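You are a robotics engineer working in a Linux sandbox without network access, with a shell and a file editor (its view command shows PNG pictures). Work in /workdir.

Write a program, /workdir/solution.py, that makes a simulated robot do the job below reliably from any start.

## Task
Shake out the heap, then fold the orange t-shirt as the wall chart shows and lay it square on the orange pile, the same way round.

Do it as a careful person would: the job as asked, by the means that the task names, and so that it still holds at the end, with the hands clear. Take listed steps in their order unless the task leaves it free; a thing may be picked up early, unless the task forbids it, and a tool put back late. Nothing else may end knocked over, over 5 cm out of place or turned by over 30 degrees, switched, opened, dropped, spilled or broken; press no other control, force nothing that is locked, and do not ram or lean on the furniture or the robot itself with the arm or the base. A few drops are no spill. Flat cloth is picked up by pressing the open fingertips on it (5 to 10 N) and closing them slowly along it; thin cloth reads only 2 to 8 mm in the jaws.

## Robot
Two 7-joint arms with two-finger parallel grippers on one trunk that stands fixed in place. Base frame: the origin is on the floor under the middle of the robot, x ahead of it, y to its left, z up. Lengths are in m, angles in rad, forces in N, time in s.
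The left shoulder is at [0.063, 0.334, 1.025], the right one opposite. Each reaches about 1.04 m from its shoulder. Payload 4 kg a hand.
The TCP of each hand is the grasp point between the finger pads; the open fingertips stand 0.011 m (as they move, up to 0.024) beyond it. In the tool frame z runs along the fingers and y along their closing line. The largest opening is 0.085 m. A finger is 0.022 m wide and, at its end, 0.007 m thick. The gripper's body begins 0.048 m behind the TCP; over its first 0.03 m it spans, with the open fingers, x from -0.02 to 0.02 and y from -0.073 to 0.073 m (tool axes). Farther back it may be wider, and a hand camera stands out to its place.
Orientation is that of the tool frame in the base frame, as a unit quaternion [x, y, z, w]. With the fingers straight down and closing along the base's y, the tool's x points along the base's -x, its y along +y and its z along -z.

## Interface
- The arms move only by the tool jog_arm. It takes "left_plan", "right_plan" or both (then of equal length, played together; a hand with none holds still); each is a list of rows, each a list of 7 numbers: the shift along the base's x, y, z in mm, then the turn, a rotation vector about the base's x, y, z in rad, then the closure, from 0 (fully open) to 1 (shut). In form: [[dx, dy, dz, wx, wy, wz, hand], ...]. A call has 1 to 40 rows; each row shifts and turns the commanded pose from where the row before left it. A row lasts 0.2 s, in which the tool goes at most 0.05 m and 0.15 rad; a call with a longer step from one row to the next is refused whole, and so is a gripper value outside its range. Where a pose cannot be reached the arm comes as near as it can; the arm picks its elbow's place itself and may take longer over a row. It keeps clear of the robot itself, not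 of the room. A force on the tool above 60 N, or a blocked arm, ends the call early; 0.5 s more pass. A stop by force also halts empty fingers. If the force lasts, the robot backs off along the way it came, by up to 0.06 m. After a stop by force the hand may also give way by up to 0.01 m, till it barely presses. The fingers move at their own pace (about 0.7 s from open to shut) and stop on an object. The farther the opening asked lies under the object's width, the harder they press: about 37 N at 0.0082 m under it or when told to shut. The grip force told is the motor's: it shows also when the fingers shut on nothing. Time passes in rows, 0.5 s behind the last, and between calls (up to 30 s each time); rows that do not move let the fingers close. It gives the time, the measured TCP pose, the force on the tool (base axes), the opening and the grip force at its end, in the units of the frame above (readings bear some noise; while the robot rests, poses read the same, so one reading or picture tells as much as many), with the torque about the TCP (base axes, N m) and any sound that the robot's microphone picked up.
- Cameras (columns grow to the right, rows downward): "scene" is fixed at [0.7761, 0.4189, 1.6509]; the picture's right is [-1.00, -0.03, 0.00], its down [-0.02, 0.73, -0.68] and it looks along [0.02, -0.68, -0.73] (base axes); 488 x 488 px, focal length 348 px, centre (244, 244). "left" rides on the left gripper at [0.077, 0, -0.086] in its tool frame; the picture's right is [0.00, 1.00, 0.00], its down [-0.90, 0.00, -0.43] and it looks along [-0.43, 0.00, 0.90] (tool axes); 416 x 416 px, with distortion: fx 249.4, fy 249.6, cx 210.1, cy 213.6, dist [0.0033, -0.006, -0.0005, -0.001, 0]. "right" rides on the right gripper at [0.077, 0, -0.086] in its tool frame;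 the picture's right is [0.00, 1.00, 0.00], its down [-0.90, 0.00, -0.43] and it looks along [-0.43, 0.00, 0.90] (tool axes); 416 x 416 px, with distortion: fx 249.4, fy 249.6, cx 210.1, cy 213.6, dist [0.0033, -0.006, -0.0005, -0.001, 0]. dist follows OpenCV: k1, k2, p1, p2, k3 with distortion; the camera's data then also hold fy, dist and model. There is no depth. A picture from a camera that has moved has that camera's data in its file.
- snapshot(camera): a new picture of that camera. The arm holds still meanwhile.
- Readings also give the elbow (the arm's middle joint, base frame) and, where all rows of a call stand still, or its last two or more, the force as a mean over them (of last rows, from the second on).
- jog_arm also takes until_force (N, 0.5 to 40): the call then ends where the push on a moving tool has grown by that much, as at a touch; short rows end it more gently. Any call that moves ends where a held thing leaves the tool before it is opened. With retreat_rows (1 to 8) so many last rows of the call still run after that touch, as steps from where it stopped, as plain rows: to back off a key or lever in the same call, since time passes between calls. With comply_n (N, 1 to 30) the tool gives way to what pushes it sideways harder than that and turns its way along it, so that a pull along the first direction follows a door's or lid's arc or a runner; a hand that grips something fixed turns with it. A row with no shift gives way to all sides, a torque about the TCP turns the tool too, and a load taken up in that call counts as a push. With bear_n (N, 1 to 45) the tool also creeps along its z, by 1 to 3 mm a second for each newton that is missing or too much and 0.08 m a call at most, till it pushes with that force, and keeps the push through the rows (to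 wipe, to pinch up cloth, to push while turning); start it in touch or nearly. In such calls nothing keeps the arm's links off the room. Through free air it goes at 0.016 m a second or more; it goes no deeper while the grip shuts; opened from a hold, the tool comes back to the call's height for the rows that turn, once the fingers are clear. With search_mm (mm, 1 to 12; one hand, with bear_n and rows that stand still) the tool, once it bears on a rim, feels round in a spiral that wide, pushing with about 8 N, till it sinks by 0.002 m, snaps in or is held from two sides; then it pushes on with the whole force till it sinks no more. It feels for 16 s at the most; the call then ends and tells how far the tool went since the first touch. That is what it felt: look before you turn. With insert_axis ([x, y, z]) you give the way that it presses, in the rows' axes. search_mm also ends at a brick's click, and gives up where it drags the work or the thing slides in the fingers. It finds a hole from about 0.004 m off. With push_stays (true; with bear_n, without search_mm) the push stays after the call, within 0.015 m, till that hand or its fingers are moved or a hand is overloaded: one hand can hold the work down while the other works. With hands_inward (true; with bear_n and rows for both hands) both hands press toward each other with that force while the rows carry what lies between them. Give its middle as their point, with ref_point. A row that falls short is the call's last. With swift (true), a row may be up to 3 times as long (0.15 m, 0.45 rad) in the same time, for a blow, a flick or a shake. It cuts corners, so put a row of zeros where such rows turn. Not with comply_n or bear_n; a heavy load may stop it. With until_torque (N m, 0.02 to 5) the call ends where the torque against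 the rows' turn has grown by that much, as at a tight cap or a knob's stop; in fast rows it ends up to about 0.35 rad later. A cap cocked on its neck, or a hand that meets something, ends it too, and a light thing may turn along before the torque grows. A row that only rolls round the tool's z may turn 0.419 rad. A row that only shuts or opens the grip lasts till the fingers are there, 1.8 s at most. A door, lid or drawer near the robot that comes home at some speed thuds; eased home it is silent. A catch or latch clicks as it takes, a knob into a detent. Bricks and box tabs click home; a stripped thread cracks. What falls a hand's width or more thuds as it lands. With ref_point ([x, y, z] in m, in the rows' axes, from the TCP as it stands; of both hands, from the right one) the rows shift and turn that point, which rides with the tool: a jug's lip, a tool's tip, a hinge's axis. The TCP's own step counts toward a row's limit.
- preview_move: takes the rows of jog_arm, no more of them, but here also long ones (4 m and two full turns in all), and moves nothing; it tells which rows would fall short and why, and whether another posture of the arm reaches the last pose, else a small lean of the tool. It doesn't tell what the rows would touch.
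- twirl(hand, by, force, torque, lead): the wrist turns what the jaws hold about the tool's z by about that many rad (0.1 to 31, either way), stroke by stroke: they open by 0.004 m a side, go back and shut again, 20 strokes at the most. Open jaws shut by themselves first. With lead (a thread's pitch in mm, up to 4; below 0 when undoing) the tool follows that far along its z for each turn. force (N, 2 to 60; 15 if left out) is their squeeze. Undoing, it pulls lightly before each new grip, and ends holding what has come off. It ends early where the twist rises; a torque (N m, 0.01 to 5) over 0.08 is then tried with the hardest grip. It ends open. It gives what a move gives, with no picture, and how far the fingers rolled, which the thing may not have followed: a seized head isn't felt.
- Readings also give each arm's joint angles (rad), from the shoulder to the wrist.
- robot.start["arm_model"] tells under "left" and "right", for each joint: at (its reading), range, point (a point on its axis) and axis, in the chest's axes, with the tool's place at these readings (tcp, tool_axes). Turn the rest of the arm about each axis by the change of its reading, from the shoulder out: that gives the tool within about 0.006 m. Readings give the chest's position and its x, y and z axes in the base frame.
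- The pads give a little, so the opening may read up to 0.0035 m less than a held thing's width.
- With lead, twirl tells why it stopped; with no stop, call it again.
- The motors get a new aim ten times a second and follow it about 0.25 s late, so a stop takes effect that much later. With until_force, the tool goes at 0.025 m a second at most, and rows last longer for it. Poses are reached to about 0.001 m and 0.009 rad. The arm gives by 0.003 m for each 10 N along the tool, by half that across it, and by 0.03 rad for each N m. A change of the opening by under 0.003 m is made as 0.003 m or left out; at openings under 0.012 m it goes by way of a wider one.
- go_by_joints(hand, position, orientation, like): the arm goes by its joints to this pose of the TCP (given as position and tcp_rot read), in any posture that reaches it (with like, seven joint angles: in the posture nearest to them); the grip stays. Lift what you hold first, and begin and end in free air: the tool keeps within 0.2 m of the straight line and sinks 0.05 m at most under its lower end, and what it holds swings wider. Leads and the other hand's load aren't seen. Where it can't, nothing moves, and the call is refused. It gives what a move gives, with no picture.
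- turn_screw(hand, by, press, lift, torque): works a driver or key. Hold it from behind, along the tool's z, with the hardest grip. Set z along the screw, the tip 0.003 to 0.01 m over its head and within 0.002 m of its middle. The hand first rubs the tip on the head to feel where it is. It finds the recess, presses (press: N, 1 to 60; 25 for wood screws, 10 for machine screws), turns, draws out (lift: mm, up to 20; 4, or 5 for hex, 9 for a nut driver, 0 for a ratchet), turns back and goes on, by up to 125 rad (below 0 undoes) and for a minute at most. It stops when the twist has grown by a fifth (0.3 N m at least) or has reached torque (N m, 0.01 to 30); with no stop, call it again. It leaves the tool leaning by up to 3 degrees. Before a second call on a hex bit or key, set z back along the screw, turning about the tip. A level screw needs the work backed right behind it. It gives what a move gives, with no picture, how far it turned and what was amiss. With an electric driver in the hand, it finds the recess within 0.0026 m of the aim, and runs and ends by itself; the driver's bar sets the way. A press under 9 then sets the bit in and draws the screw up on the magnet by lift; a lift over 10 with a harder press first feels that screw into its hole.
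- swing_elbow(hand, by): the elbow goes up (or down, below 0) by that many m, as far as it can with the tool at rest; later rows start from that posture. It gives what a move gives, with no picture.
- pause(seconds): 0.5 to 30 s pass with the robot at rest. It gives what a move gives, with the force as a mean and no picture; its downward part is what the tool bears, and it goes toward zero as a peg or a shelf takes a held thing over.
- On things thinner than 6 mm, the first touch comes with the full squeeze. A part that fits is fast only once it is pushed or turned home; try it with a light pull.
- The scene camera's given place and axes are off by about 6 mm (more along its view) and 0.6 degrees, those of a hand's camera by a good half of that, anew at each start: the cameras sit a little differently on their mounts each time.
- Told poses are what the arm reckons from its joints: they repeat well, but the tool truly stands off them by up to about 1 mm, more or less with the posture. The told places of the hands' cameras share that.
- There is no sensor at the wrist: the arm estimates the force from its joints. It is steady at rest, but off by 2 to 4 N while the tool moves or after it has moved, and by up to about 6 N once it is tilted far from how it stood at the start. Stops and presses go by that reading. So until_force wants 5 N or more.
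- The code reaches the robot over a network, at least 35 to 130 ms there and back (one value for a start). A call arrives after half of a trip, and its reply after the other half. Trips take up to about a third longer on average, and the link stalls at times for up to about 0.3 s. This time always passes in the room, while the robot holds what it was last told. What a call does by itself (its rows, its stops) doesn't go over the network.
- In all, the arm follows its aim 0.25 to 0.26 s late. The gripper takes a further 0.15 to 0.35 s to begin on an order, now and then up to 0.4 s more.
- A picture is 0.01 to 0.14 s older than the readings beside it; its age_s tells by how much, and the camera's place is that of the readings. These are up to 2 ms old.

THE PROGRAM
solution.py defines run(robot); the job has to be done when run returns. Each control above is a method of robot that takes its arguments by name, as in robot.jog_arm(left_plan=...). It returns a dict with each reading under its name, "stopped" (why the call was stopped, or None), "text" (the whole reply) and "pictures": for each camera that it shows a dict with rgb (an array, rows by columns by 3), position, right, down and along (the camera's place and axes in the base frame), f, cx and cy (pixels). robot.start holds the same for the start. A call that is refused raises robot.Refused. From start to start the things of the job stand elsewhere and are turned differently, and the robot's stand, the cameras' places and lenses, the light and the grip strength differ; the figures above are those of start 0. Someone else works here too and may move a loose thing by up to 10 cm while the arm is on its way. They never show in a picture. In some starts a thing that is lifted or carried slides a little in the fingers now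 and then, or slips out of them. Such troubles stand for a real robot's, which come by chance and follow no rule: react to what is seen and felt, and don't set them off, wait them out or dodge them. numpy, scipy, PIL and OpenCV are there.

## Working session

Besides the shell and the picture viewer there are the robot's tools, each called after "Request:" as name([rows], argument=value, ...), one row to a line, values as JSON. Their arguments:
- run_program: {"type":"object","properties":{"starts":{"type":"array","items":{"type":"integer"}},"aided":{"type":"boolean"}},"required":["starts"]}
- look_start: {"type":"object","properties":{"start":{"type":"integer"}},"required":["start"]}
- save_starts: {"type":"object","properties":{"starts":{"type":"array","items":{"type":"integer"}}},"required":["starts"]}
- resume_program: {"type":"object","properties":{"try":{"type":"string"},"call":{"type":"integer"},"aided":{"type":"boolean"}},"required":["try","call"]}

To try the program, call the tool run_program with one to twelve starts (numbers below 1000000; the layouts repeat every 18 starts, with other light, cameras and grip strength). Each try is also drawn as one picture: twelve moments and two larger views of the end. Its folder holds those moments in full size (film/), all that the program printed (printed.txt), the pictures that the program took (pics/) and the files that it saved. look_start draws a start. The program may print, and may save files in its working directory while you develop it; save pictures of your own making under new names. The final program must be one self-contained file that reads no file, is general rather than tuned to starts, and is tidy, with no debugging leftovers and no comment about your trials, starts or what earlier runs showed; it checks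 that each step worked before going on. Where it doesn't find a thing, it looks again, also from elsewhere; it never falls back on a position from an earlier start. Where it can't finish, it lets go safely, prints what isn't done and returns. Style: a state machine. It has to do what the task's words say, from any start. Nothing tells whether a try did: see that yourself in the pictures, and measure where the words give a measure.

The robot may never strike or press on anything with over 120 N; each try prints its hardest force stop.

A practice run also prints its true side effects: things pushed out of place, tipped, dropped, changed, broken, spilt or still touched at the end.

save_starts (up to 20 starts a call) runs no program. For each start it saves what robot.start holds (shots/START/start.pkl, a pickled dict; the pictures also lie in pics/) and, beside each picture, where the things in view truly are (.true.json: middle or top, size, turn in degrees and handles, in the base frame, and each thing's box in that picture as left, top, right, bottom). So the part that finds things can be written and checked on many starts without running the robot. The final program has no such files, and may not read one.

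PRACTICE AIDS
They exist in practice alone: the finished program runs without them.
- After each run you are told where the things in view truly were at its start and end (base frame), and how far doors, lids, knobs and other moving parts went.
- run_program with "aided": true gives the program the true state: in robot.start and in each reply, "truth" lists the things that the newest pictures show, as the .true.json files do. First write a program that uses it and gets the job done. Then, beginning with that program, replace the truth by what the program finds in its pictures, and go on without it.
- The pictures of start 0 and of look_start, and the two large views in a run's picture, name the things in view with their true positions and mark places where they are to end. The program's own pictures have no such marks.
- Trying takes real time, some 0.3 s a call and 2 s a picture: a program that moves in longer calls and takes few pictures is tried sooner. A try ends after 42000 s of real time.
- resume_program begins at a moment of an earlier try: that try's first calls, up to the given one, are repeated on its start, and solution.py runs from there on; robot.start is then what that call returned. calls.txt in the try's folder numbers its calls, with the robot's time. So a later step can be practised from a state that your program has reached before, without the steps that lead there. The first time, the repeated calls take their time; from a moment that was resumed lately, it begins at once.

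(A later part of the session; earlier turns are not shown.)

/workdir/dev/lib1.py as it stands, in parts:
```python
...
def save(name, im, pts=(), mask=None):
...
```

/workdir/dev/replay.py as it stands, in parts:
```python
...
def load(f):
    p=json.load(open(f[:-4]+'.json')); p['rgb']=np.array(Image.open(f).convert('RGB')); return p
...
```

Request:
run_program(starts=[212,213,214,215,216,217,218,219,220,221,222,223])

```text
start 212: the program ran to its end; ended at 790 s after 285 calls; force stops 0; side effects: none; picture: runs/032_start212/film.png
truly, at the start (base frame, m): orange t-shirt middle [0.521, -0.363, 0.775], its own corners (two of the hem, then the upper outer ends) [[0.514, -0.407, 0.741], [0.494, -0.357, 0.742], [0.512, -0.247, 0.741], [0.579, -0.402, 0.741]], the middle of its top edge [0.522, -0.333, 0.797], 18% lying open
truly, at the end (base frame, m): orange t-shirt middle [0.681, 0.004, 0.796], its own corners (two of the hem, then the upper outer ends) [[0.807, 0.042, 0.791], [0.758, -0.053, 0.798], [0.715, -0.002, 0.792], [0.738, 0.001, 0.797]], the middle of its top edge [0.783, -0.026, 0.785], 26% lying open; folded orange t-shirt middle [0.688, 0.003, 0.771], turned -108.0 degrees
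The shirt lies folded on the pile.

start 213: the program ran to its end; ended at 518 s after 180 calls; force stops 0; side effects: none; picture: runs/032_start213/film.png
truly, at the start (base frame, m): orange t-shirt middle [0.518, -0.359, 0.772], its own corners (two of the hem, then the upper outer ends) [[0.597, -0.354, 0.741], [0.525, -0.363, 0.741], [0.469, -0.261, 0.741], [0.573, -0.436, 0.741]], the middle of its top edge [0.434, -0.337, 0.745], 20% lying open; folded orange t-shirt middle [0.642, -0.053, 0.771], turned -86.0 degrees; folded orange t-shirt middle [0.655, -0.047, 0.75], turned -88.0 degrees
truly, at the end (base frame, m): orange t-shirt middle [0.64, -0.061, 0.795], its own corners (two of the hem, then the upper outer ends) [[0.738, 0.045, 0.792], [0.728, -0.09, 0.798], [0.675, -0.08, 0.797], [0.658, -0.105, 0.807]], the middle of its top edge [0.747, -0.051, 0.783], 28% lying open
The shirt lies folded on the pile.

start 214: the program ran to its end; ended at 470 s after 158 calls; force stops 0; side effects: none; picture: runs/032_start214/film.png
truly, at the start (base frame, m): orange t-shirt middle [0.524, -0.341, 0.772], its own corners (two of the hem, then the upper outer ends) [[0.445, -0.345, 0.741], [0.517, -0.336, 0.741], [0.573, -0.439, 0.741], [0.469, -0.264, 0.741]], the middle of its top edge [0.608, -0.363, 0.745], 21% lying open; folded orange t-shirt middle [0.623, -0.04, 0.771], turned -66.0 degrees; folded orange t-shirt middle [0.631, -0.034, 0.75], turned -69.0 degrees; pumpkin lid middle [0.686, -0.865, 0.777], turned -90.0 degrees
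truly, at the end (base frame, m): orange t-shirt middle [0.617, -0.042, 0.795], its own corners (two of the hem, then the upper outer ends) [[0.691, 0.051, 0.794], [0.726, -0.042, 0.792], [0.651, -0.044, 0.799], [0.657, -0.004, 0.795]], the middle of its top edge [0.709, 0.002, 0.786], 27% lying open; folded orange t-shirt middle [0.623, -0.04, 0.771], turned -66.0 degrees
The shirt lies folded on the pile.

start 215: the program ran to its end; ended at 921 s after 323 calls; force stops 0; side effects: none; picture: runs/032_start215/film.png
truly, at the start (base frame, m): orange t-shirt middle [0.521, -0.337, 0.775], its own corners (two of the hem, then the upper outer ends) [[0.528, -0.293, 0.741], [0.548, -0.343, 0.742], [0.531, -0.452, 0.741], [0.463, -0.297, 0.741]], the middle of its top edge [0.521, -0.366, 0.796], 18% lying open; folded orange t-shirt middle [0.614, -0.041, 0.771], turned -102.0 degrees; folded orange t-shirt middle [0.623, -0.042, 0.75], turned -105.0 degrees
truly, at the end (base frame, m): orange t-shirt middle [0.603, -0.035, 0.795], its own corners (two of the hem, then the upper outer ends) [[0.729, 0.004, 0.791], [0.692, -0.089, 0.796], [0.626, -0.027, 0.786], [0.616, -0.064, 0.795]], the middle of its top edge [0.711, -0.052, 0.789], 26% lying open; folded orange t-shirt middle [0.614, -0.041, 0.771], turned -102.0 degrees
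The shirt lies folded on the pile.

start 216: the program ran to its end; ended at 860 s after 290 calls; force stops 0; side effects: none; picture: runs/032_start216/film.png
truly, at the start (base frame, m): orange t-shirt middle [0.524, -0.341, 0.772], its own corners (two of the hem, then the upper outer ends) [[0.445, -0.345, 0.741], [0.517, -0.336, 0.741], [0.573, -0.439, 0.741], [0.469, -0.264, 0.741]], the middle of its top edge [0.608, -0.363, 0.745], 21% lying open; folded orange t-shirt middle [0.617, 0.025, 0.771], turned -84.0 degrees; pumpkin lid middle [0.686, -0.865, 0.777], turned -90.0 degrees; folded orange t-shirt middle [0.629, 0.033, 0.75], turned -87.0 degrees; plywood bat middle [0.758, -0.865, 0.776], turned -90.0 degrees
truly, at the end (base frame, m): orange t-shirt middle [0.606, 0.025, 0.795], its own corners (two of the hem, then the upper outer ends) [[0.699, 0.107, 0.787], [0.713, 0.005, 0.793], [0.644, 0.015, 0.799], [0.656, 0.045, 0.801]], the middle of its top edge [0.71, 0.039, 0.783], 26% lying open; folded orange t-shirt middle [0.617, 0.025, 0.771], turned -84.0 degrees; folded orange t-shirt middle [0.629, 0.033, 0.75], turned -87.0 degrees
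The shirt lies folded on the pile.

start 217: the program ran to its end; ended at 330 s after 115 calls; force stops 0; side effects: none; picture: runs/032_start217/film.png
truly, at the start (base frame, m): orange t-shirt middle [0.521, -0.337, 0.775], its own corners (two of the hem, then the upper outer ends) [[0.528, -0.293, 0.741], [0.548, -0.343, 0.742], [0.531, -0.453, 0.741], [0.463, -0.297, 0.741]], the middle of its top edge [0.52, -0.367, 0.796], 18% lying open; folded orange t-shirt middle [0.701, 0.025, 0.771], turned -87.0 degrees; folded orange t-shirt middle [0.712, 0.031, 0.75], turned -89.0 degrees; pumpkin lid middle [0.686, -0.865, 0.777], turned -90.0 degrees
truly, at the end (base frame, m): orange t-shirt middle [0.689, 0.026, 0.795], its own corners (two of the hem, then the upper outer ends) [[0.791, 0.098, 0.795], [0.787, 0.0, 0.791], [0.707, 0.009, 0.788], [0.735, 0.071, 0.79]], the middle of its top edge [0.796, 0.03, 0.784], 27% lying open; folded orange t-shirt middle [0.701, 0.025, 0.771], turned -87.0 degrees; folded orange t-shirt middle [0.712, 0.031, 0.75], turned -89.0 degrees
The shirt lies folded on the pile.

start 218: the program ran to its end; ended at 467 s after 159 calls; force stops 0; side effects: none; picture: runs/032_start218/film.png
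truly, at the start (base frame, m): orange t-shirt middle [0.524, -0.341, 0.772], its own corners (two of the hem, then the upper outer ends) [[0.445, -0.345, 0.741], [0.517, -0.336, 0.741], [0.573, -0.439, 0.741], [0.469, -0.264, 0.741]], the middle of its top edge [0.608, -0.363, 0.745], 21% lying open; folded orange t-shirt middle [0.581, -0.001, 0.771], turned -86.0 degrees; folded orange t-shirt middle [0.593, 0.005, 0.75], turned -89.0 degrees
truly, at the end (base frame, m): orange t-shirt middle [0.574, -0.005, 0.796], its own corners (two of the hem, then the upper outer ends) [[0.661, 0.066, 0.794], [0.677, -0.04, 0.793], [0.601, 0.012, 0.787], [0.612, -0.039, 0.805]], the middle of its top edge [0.678, -0.003, 0.786], 27% lying open; folded orange t-shirt middle [0.581, -0.001, 0.771], turned -86.0 degrees; folded orange t-shirt middle [0.593, 0.005, 0.75], turned -89.0 degrees
The shirt lies folded on the pile.

start 219: the program ran to its end; ended at 337 s after 116 calls; force stops 0; side effects: none; picture: runs/032_start219/film.png
truly, at the start (base frame, m): orange t-shirt middle [0.521, -0.337, 0.775], its own corners (two of the hem, then the upper outer ends) [[0.528, -0.293, 0.741], [0.548, -0.343, 0.742], [0.531, -0.453, 0.741], [0.463, -0.297, 0.741]], the middle of its top edge [0.52, -0.367, 0.796], 18% lying open; folded orange t-shirt middle [0.607, -0.037, 0.771], turned -89.0 degrees; folded orange t-shirt middle [0.617, -0.033, 0.75], turned -92.0 degrees; pumpkin lid middle [0.686, -0.865, 0.777], turned -90.0 degrees
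truly, at the end (base frame, m): orange t-shirt middle [0.599, -0.032, 0.794], its own corners (two of the hem, then the upper outer ends) [[0.709, 0.039, 0.796], [0.691, -0.056, 0.793], [0.627, -0.055, 0.798], [0.639, 0.023, 0.791]], the middle of its top edge [0.704, -0.017, 0.787], 27% lying open; folded orange t-shirt middle [0.607, -0.037, 0.771], turned -89.0 degrees; folded orange t-shirt middle [0.617, -0.033, 0.75], turned -92.0 degrees
The shirt lies folded on the pile.

start 220: the program ran to its end; ended at 838 s after 306 calls; force stops 0; side effects: none; picture: runs/032_start220/film.png
truly, at the start (base frame, m): orange t-shirt middle [0.518, -0.359, 0.772], its own corners (two of the hem, then the upper outer ends) [[0.597, -0.354, 0.741], [0.525, -0.363, 0.741], [0.469, -0.261, 0.741], [0.573, -0.436, 0.741]], the middle of its top edge [0.434, -0.337, 0.745], 20% lying open; folded orange t-shirt middle [0.695, -0.03, 0.771], turned -64.0 degrees; folded orange t-shirt middle [0.702, -0.025, 0.75], turned -66.0 degrees
truly, at the end (base frame, m): orange t-shirt middle [0.69, -0.033, 0.795], its own corners (two of the hem, then the upper outer ends) [[0.738, 0.076, 0.79], [0.802, -0.036, 0.791], [0.725, -0.015, 0.793], [0.738, -0.002, 0.798]], the middle of its top edge [0.792, 0.003, 0.789], 28% lying open
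The shirt lies folded on the pile.

start 221: the program ran to its end; ended at 507 s after 180 calls; force stops 0; side effects: none; picture: runs/032_start221/film.png
truly, at the start (base frame, m): orange t-shirt middle [0.521, -0.363, 0.775], its own corners (two of the hem, then the upper outer ends) [[0.514, -0.407, 0.741], [0.494, -0.357, 0.742], [0.512, -0.247, 0.741], [0.579, -0.402, 0.741]], the middle of its top edge [0.522, -0.333, 0.797], 18% lying open; folded orange t-shirt middle [0.659, -0.035, 0.771], turned -66.0 degrees; folded orange t-shirt middle [0.667, -0.028, 0.75], turned -69.0 degrees
truly, at the end (base frame, m): orange t-shirt middle [0.654, -0.042, 0.795], its own corners (two of the hem, then the upper outer ends) [[0.732, 0.046, 0.79], [0.754, -0.045, 0.795], [0.701, -0.058, 0.795], [0.694, -0.014, 0.79]], the middle of its top edge [0.752, -0.004, 0.791], 27% lying open
The shirt lies folded on the pile.

start 222: the program ran to its end; ended at 486 s after 159 calls; force stops 0; side effects: none; picture: runs/032_start222/film.png
truly, at the start (base frame, m): orange t-shirt middle [0.524, -0.341, 0.772], its own corners (two of the hem, then the upper outer ends) [[0.445, -0.345, 0.741], [0.517, -0.336, 0.741], [0.573, -0.439, 0.741], [0.469, -0.264, 0.741]], the middle of its top edge [0.608, -0.363, 0.745], 21% lying open; folded orange t-shirt middle [0.61, -0.014, 0.771], turned -74.0 degrees; folded orange t-shirt middle [0.619, -0.002, 0.75], turned -77.0 degrees
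truly, at the end (base frame, m): orange t-shirt middle [0.608, -0.012, 0.795], its own corners (two of the hem, then the upper outer ends) [[0.689, 0.076, 0.789], [0.707, -0.041, 0.785], [0.651, -0.029, 0.794], [0.651, 0.045, 0.798]], the middle of its top edge [0.712, 0.018, 0.783], 27% lying open; folded orange t-shirt middle [0.61, -0.014, 0.771], turned -74.0 degrees; folded orange t-shirt middle [0.619, -0.002, 0.75], turned -77.0 degrees
The shirt lies folded on the pile.

start 223: the program ran to its end; ended at 530 s after 179 calls; force stops 0; side effects: none; picture: runs/032_start223/film.png
truly, at the start (base frame, m): orange t-shirt middle [0.518, -0.359, 0.772], its own corners (two of the hem, then the upper outer ends) [[0.597, -0.355, 0.741], [0.525, -0.364, 0.741], [0.469, -0.261, 0.741], [0.573, -0.436, 0.741]], the middle of its top edge [0.434, -0.337, 0.745], 20% lying open; folded orange t-shirt middle [0.615, -0.007, 0.771], turned -101.0 degrees; folded orange t-shirt middle [0.625, -0.009, 0.75], turned -103.0 degrees; pumpkin lid middle [0.686, -0.865, 0.777], turned -90.0 degrees
truly, at the end (base frame, m): orange t-shirt middle [0.606, -0.009, 0.797], its own corners (two of the hem, then the upper outer ends) [[0.715, 0.021, 0.792], [0.699, -0.069, 0.795], [0.634, -0.013, 0.792], [0.614, -0.05, 0.814]], the middle of its top edge [0.707, -0.03, 0.784], 25% lying open; folded orange t-shirt middle [0.615, -0.007, 0.771], turned -101.0 degrees; folded orange t-shirt middle [0.625, -0.009, 0.75], turned -103.0 degrees
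The shirt lies folded on the pile.
```

```bash
cd /workdir && python3 dev/final_look.py 032 && python3 dev/replay.py 032
```

```text
212 beyond collar/fold/left/right mm [-6 -5 -4  3] eyes (array([132,  -2]), np.float64(0.0))
213 beyond collar/fold/left/right mm [-3 -9  4  5] eyes (array([123,  -9]), np.float64(1.1))
214 beyond collar/fold/left/right mm [-2 -8 -1 -5] eyes (array([129,   5]), np.float64(-1.1))
215 beyond collar/fold/left/right mm [-7 -5  2 -6] eyes (array([136,   4]), np.float64(1.7))
216 beyond collar/fold/left/right mm [-3 -4  3 -6] eyes (array([134,  -4]), np.float64(1.5))
217 beyond collar/fold/left/right mm [-10  -3   2  -2] eyes (array([135,   0]), np.float64(-0.1))
218 beyond collar/fold/left/right mm [-2 -6 -1  3] eyes (array([125, -11]), np.float64(-0.8))
219 beyond collar/fold/left/right mm [-6 -7  3 -5] eyes (array([133,   6]), np.float64(5.1))
220 beyond collar/fold/left/right mm [ 1 -9  2 -4] eyes (array([122, -14]), np.float64(-3.5))
221 beyond collar/fold/left/right mm [-2 -6 -4  4] eyes (array([130,   5]), np.float64(-1.1))
222 beyond collar/fold/left/right mm [ 3 -9 -2  0] eyes (array([120,   5]), np.float64(-1.1))
223 beyond collar/fold/left/right mm [-1 -6 -7 -4] eyes (array([128,  -3]), np.float64(-0.3))
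212: SH o o sp swap o sp L s s R SH o o o sp L s s R H T I
  inspect [332] -> None face=F(0.811 -0.039 -18.0deg) beyond=0.003 offset=[-0.001,-0.001] turn=-0.006
  PRINT The shirt lies folded on the pile.
213: SH o o sp swap o sp L s s R H T I
  inspect [218] -> None face=F(0.781 -0.049 5.1deg) beyond=0.006 offset=[-0.008,-0.008] turn=0.017
  PRINT The shirt lies folded on the pile.
214: SH o sp swap o sp L s s R H T I
  inspect [196] -> None face=F(0.744 0.016 22.9deg) beyond=-0.000 offset=[-0.004,0.004] turn=-0.017
  PRINT The shirt lies folded on the pile.
215: SH o o o o SH o o swap o SH o o sp swap o sp L s s R H T I
  inspect [374] -> None face=F(0.739 -0.059 -10.3deg) beyond=0.005 offset=[0.004,0.004] turn=0.037
  PRINT The shirt lies folded on the pile.
216: SH o sp swap o sp SH o swap o SH o o swap o sp L s s R H T I
  inspect [339] -> None face=F(0.745 0.038 7.5deg) beyond=0.006 offset=[0.002,-0.004] turn=0.028
  PRINT The shirt lies folded on the pile.
217: SH o sp L s s R H T I
  inspect [147] -> None face=F(0.828 0.031 2.9deg) beyond=0.003 offset=[0.002,-0.0] turn=-0.010
  PRINT The shirt lies folded on the pile.
218: SH o sp swap o sp L s s R H T I
  inspect [197] -> None face=F(0.718 -0.004 3.2deg) beyond=0.004 offset=[-0.006,-0.01] turn=-0.009
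  PRINT The shirt lies folded on the pile.
219: SH o sp L s s R H T I
  inspect [148] -> None face=F(0.736 -0.015 6.1deg) beyond=0.004 offset=[0.001,0.006] turn=0.086
  PRINT The shirt lies folded on the pile.
220: SH o o sp swap o sp L s s R SH o o o o sp L s s R H T I
  inspect [353] -> None face=F(0.831 0.010 22.5deg) beyond=0.004 offset=[-0.01,-0.016] turn=-0.064
  PRINT The shirt lies folded on the pile.
221: SH o o sp swap o sp L s s R H T I
  inspect [219] -> None face=F(0.779 0.020 22.9deg) beyond=0.005 offset=[-0.002,0.004] turn=-0.010
  PRINT The shirt lies folded on the pile.
222: SH o sp swap o sp L s s R H T I
  inspect [196] -> None face=F(0.746 0.027 14.9deg) beyond=0.005 offset=[-0.012,0.005] turn=-0.026
  PRINT The shirt lies folded on the pile.
223: SH o o sp swap o sp L s s R H T I
  inspect [219] -> None face=F(0.746 -0.037 -11.3deg) beyond=-0.000 offset=[-0.003,-0.003] turn=-0.008
  PRINT The shirt lies folded on the pile.
```

View /workdir/m.png

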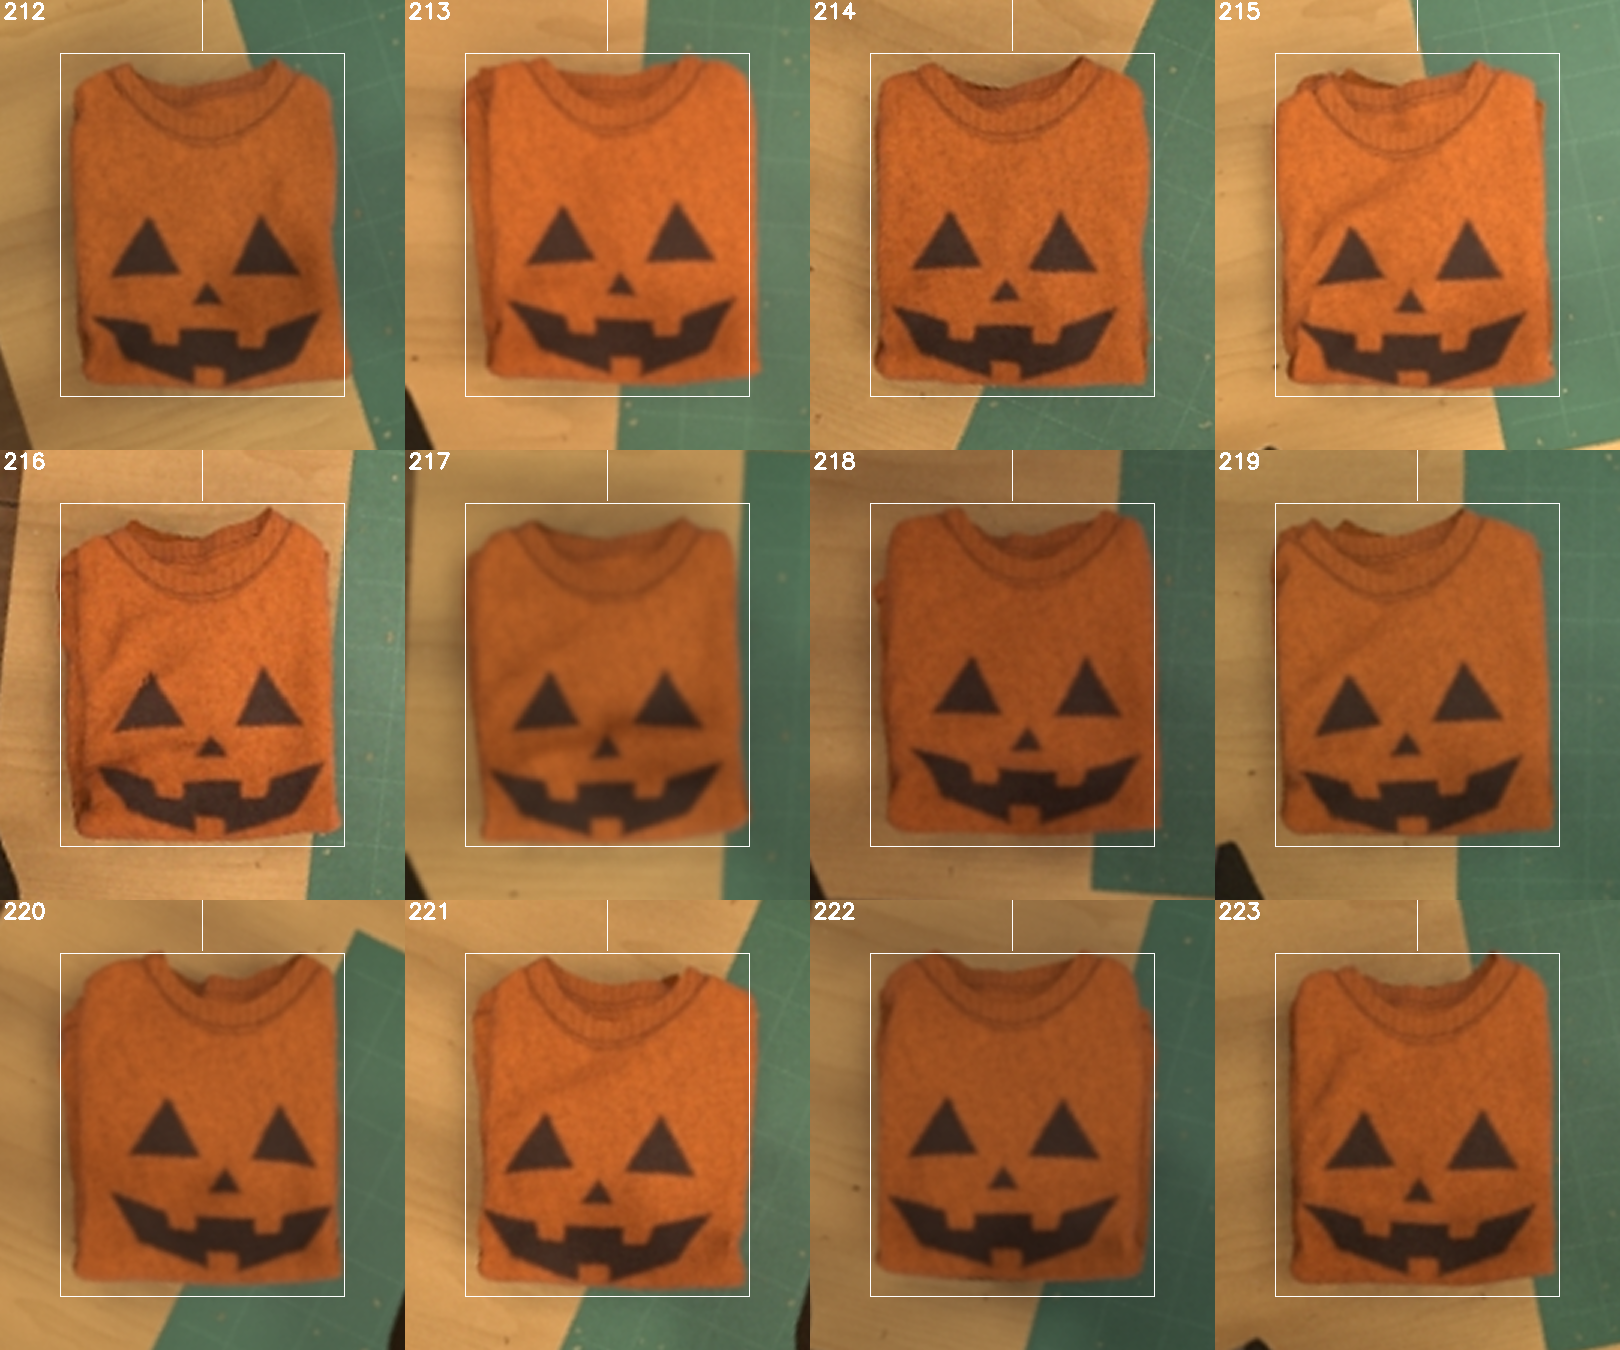

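View /workdir/runs/032_start223/film.png

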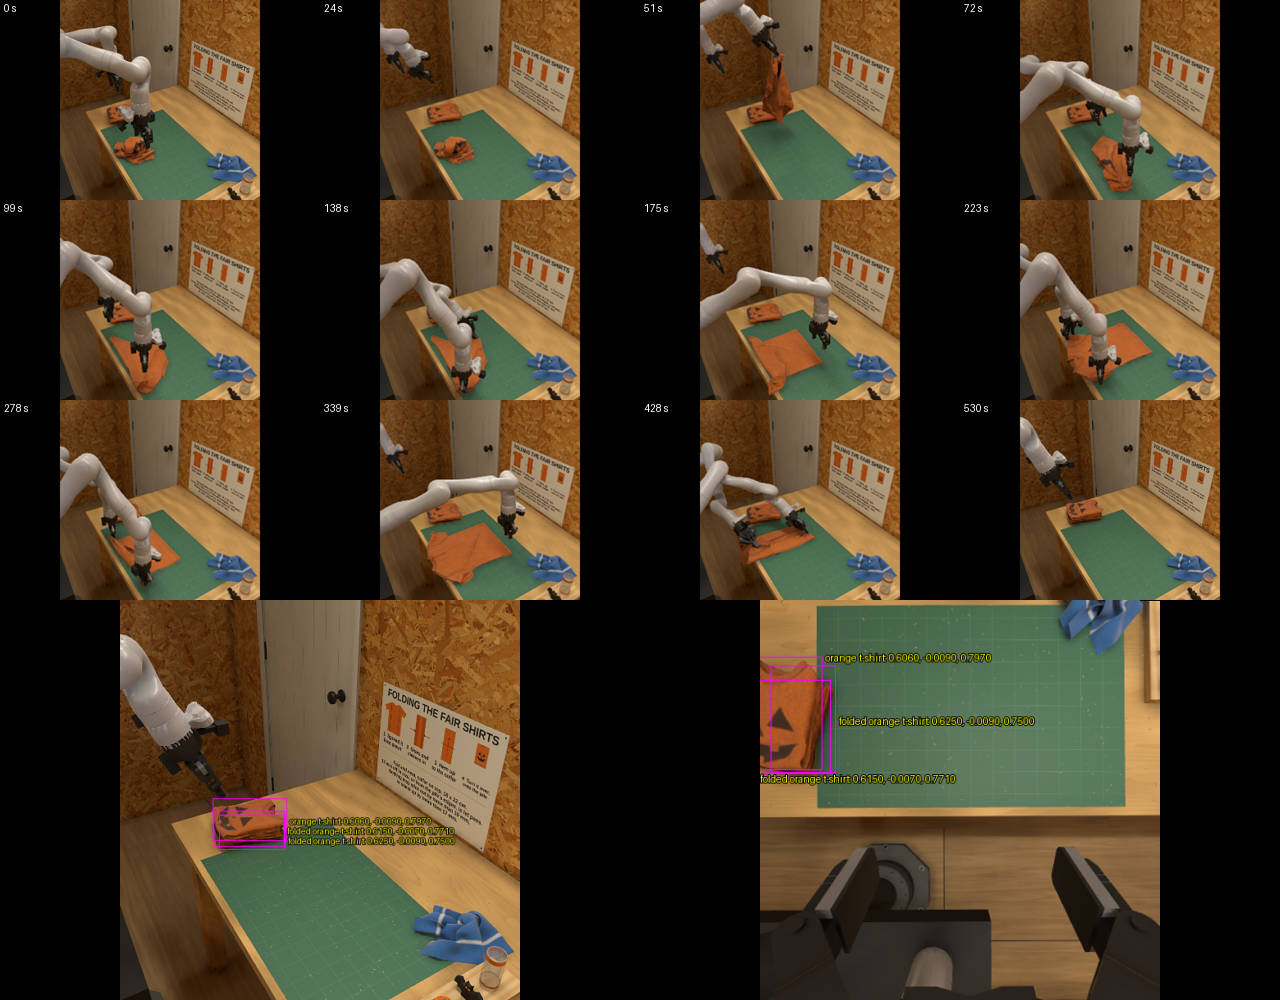

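```bash
cd /workdir; ls runs/032_start223 runs/032_start223/film; cat dev/replay.py
```

```text
runs/032_start223:
calls.txt
film
film.png
pics
printed.txt
solution.py

runs/032_start223/film:
00_0s.png
01_24s.png
02_51s.png
03_72s.png
04_99s.png
05_138s.png
06_175s.png
07_223s.png
08_278s.png
09_339s.png
10_428s.png
11_530s.png
"""replay.py RUN [starts] [-v]: feeds a try's pictures to its own (or with -s the current) program, with ideal arms; prints the states"""
import sys,os,glob,json,pickle,numpy as np,cv2
from PIL import Image
from multiprocessing import Pool
os.chdir('/workdir'); args=[a for a in sys.argv[1:] if a[0]!='-']; V='-v' in sys.argv
def load(f):
    p=json.load(open(f[:-4]+'.json')); p['rgb']=np.array(Image.open(f).convert('RGB')); return p
class Done(Exception): pass
def one(d):
    src=''.join(open('src/'+f).read() for f in sorted(os.listdir('src')) if f.endswith('.py')) if '-s' in sys.argv else open(d+'/solution.py').read().split('# ================= development')[0]
    G={}; exec(compile(src,'solution','exec'),G); Rot=G['Rot']; out=[]; short=[]
    files=sorted(glob.glob(d+'/pics/*_right.png'))
    class Fake:
        class Refused(Exception): pass
        def __init__(s):
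            s.start=pickle.load(open('shots/1/start.pkl','rb')); s.start['pictures']['right']=load(files.pop(0)); s.R={k:v for k,v in s.start.items() if k!='pictures'}; s.R.update(stopped=None,text=''); s.last=''
        def jog_arm(s,**k):
            json.dumps(k)
            for h in G['HANDS']:
                for r in k.get(h+'_plan',[]):
                    m=3 if k.get('swift') else 1
                    assert np.linalg.norm(r[:3])<=50*m and np.linalg.norm(r[3:6])<=.15*m,r
                    s.R[h+'_position']=list(np.array(s.R[h+'_position'])+np.array(r[:3])/1000); s.R[h+'_tcp_rot']=(Rot.from_rotvec(r[3:6])*Rot.from_quat(s.R[h+'_tcp_rot'])).as_quat(); s.R[h+'_grip_width']=max(.003,(1-r[6])*.0852)
            return dict(s.R)
        def go_by_joints(s,hand,position,orientation,like):
            s.R[hand+'_position']=position; s.R[hand+'_tcp_rot']=orientation; return dict(s.R)
        def snapshot(s,camera):
            if not files: raise Done
            s.last=files.pop(0); p=load(s.last)
            here=np.array(s.R['right_position'])+Rot.from_quat(s.R['right_tcp_rot']).apply(G['CAMERA_ON_HAND'])
            if np.linalg.norm(here-p['position'])>.02: out.append('  !! picture %s is from elsewhere'%s.last); raise Done
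            return dict(pictures={camera:p})
    r=Fake(); job=G['Job'](r); G['print']=lambda *a:out.append('  PRINT '+' '.join(map(str,a)))
    def fmt(v):
        if isinstance(v,G['Frame']): return "F(%.3f %.3f %.1fdeg)"%(*v.origin,np.degrees(v.angle))
        if isinstance(v,G['Cloth']): return "Cloth(%.3f)"%v.area
        if isinstance(v,(bool,np.bool_)): return str(bool(v))
        if isinstance(v,(float,int,np.floating)): return "%.3f"%v
        if isinstance(v,np.ndarray) and v.size<=8: return str(np.round(v,3).tolist()).replace(" ","")
    S=dict(zip("survey shake_out assess open_up swap_sleeves spread fold_left slide_over fold_right fold_hem turn_over inspect take_off".split(),". SH . o swap sp L s R H T I take_off".split()))
    os.makedirs('tmp/maps/'+d[5:],exist_ok=True); rec=[]
    def prof(f,ev,arg):
        n=f.f_code.co_name
        if ev=='return' and n in S and f.f_code.co_filename=='solution':
            short.append(S[n]); line='  %s [%s] -> %s '%(n,r.last[-13:-10],getattr(arg,'__name__',arg))+' '.join('%s=%s'%(k,fmt(v)) for k,v in f.f_locals.items() if fmt(v))
            if V or n=='inspect': out.append(line)
            rec.append((n,r.last,job.pile and (job.pile.origin,job.pile.angle),job.hem and (job.hem.origin,job.hem.angle),job.mount))
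            if job.shirt is not None and n not in('inspect','spread','swap_sleeves','fold_right'): cv2.imwrite('tmp/maps/%s/v%s_%s.png'%(d[5:],r.last[-13:-10],n),job.shirt.image[...,::-1])
    sys.setprofile(prof)
    try: job.run()
    except Done: pass
    finally: sys.setprofile(None)
    pickle.dump(rec,open('tmp/maps/%s/rec.pkl'%d[5:],'wb'))
    return '\n'.join([d.split('start')[1]+': '+' '.join(s for s in short if s!='.')+(' (%d pictures unused)'%len(files) if files else '')]+out)
ds=[d for d in sorted(glob.glob('runs/%s_*'%args[0]),key=lambda d:int(d.split('start')[1])) if len(args)==1 or d.split('start')[1] in args[1:]]
with Pool(2) as p:
    for t in p.imap(one,ds): print(t)
```

```bash
cd /workdir && cat > dev/side_look.py <<'E'
import sys,glob,numpy as np,cv2
from PIL import Image
tiles=[]
for d in sorted(glob.glob('runs/%s_*'%sys.argv[1])):
    f=sorted(glob.glob(d+'/film/*.png'))[-1]; im=np.array(Image.open(f).convert('RGB')).astype(np.float32)+1
    s=cv2.GaussianBlur(im,(0,0),1); red=np.log(s[...,0]/s[...,1])
    dark=(s.sum(-1)<200)
    f0=np.array(Image.open(sorted(glob.glob(d+'/film/*.png'))[0]).convert('RGB'))
    import json
    j=json.load(open(glob.glob(d+'/pics/000_scene.json')[0]))
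    p=np.array([0.64,-0.01,0.79])-j['position']; a=p@j['along']; k=im.shape[0]/ (2*j['cy'])
    u,v=(j['f']*(p@j['right'])/a+j['cx'])*k,(j['f']*(p@j['down'])/a+j['cy'])*k; r=int(j['f']*k*0.2/a)
    t=cv2.getRectSubPix(np.uint8(im-1),(2*r,2*r),(float(u),float(v))); t=cv2.resize(t,(400,400),interpolation=cv2.INTER_CUBIC)
    cv2.putText(t,d[-3:],(5,20),0,.7,(255,255,255),2); tiles.append(t)
while len(tiles)%4: tiles.append(tiles[0]*0)
Image.fromarray(np.vstack([np.hstack(tiles[i:i+4]) for i in range(0,len(tiles),4)])).save('m.png')
E
python3 dev/side_look.py 032
```

```text
(no output)
```

View /workdir/m.png

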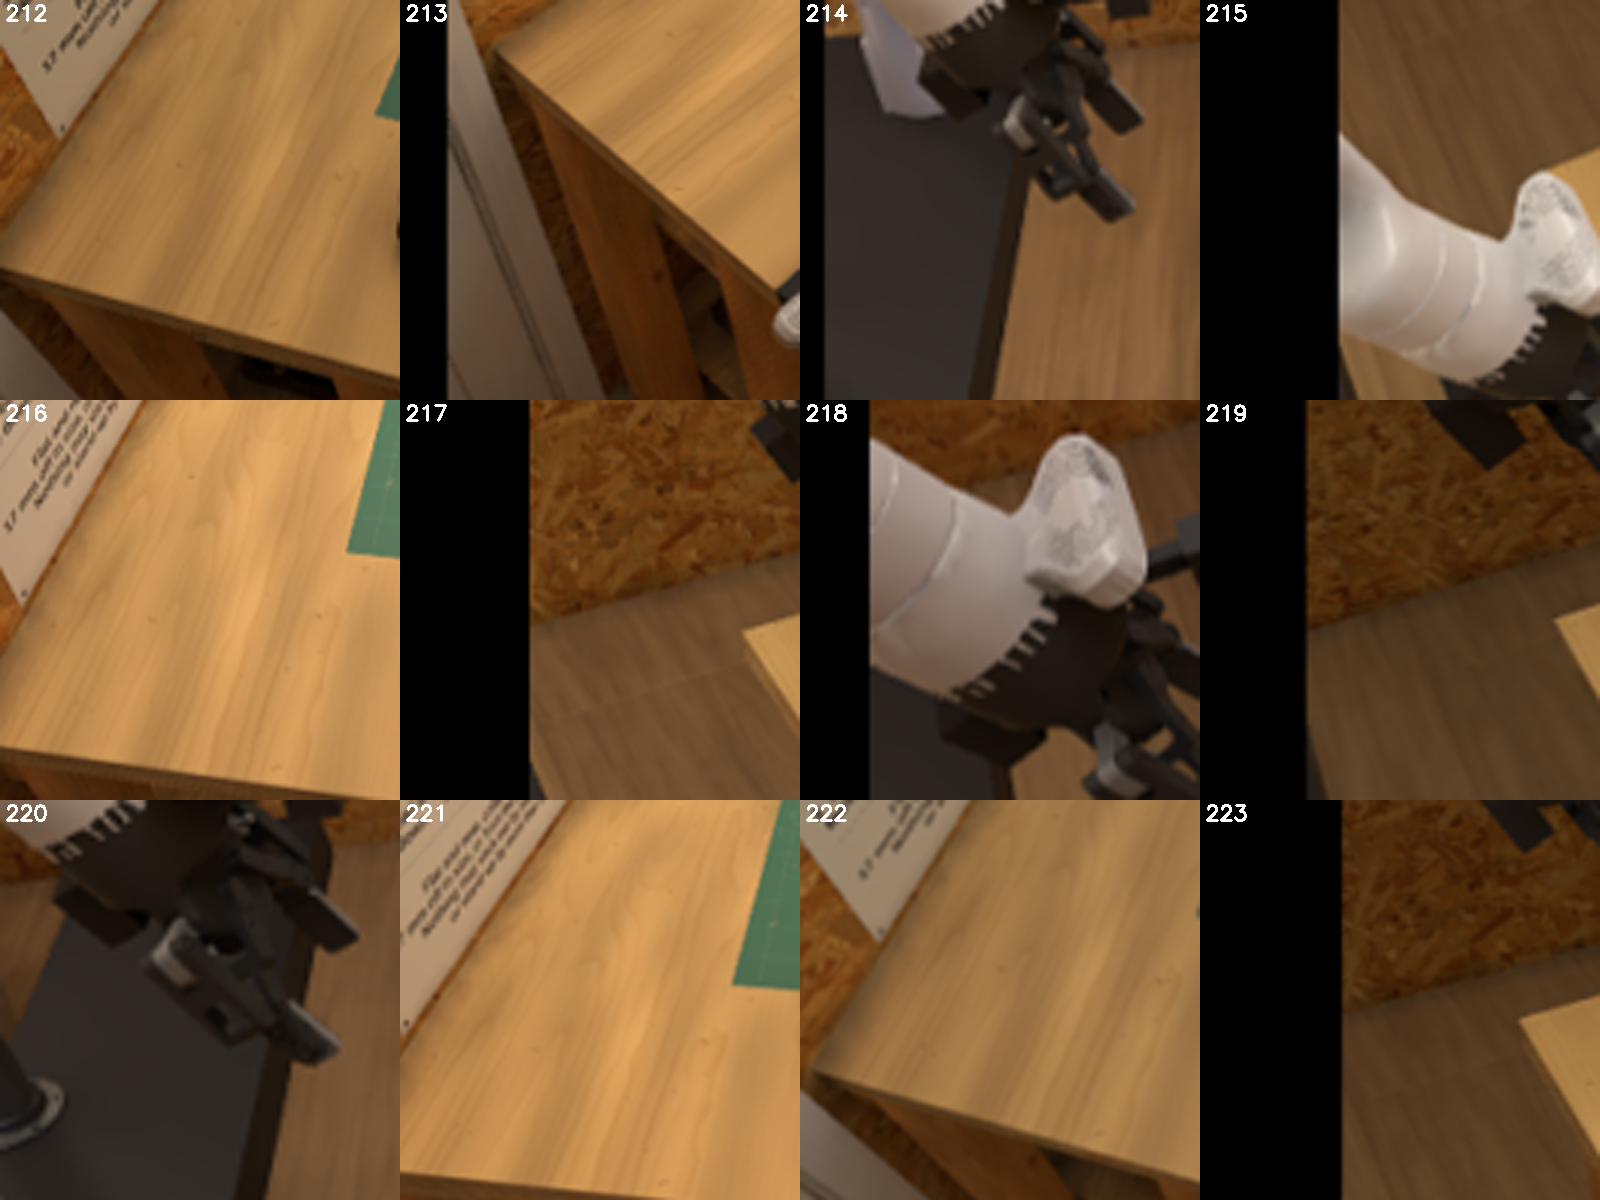

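```bash
cd /workdir && sed -i 's/; r=int(j/; u+=(im.shape[1]-im.shape[0])\/2; r=int(j/' dev/side_look.py && python3 dev/side_look.py 032
```

```text
(no output)
```

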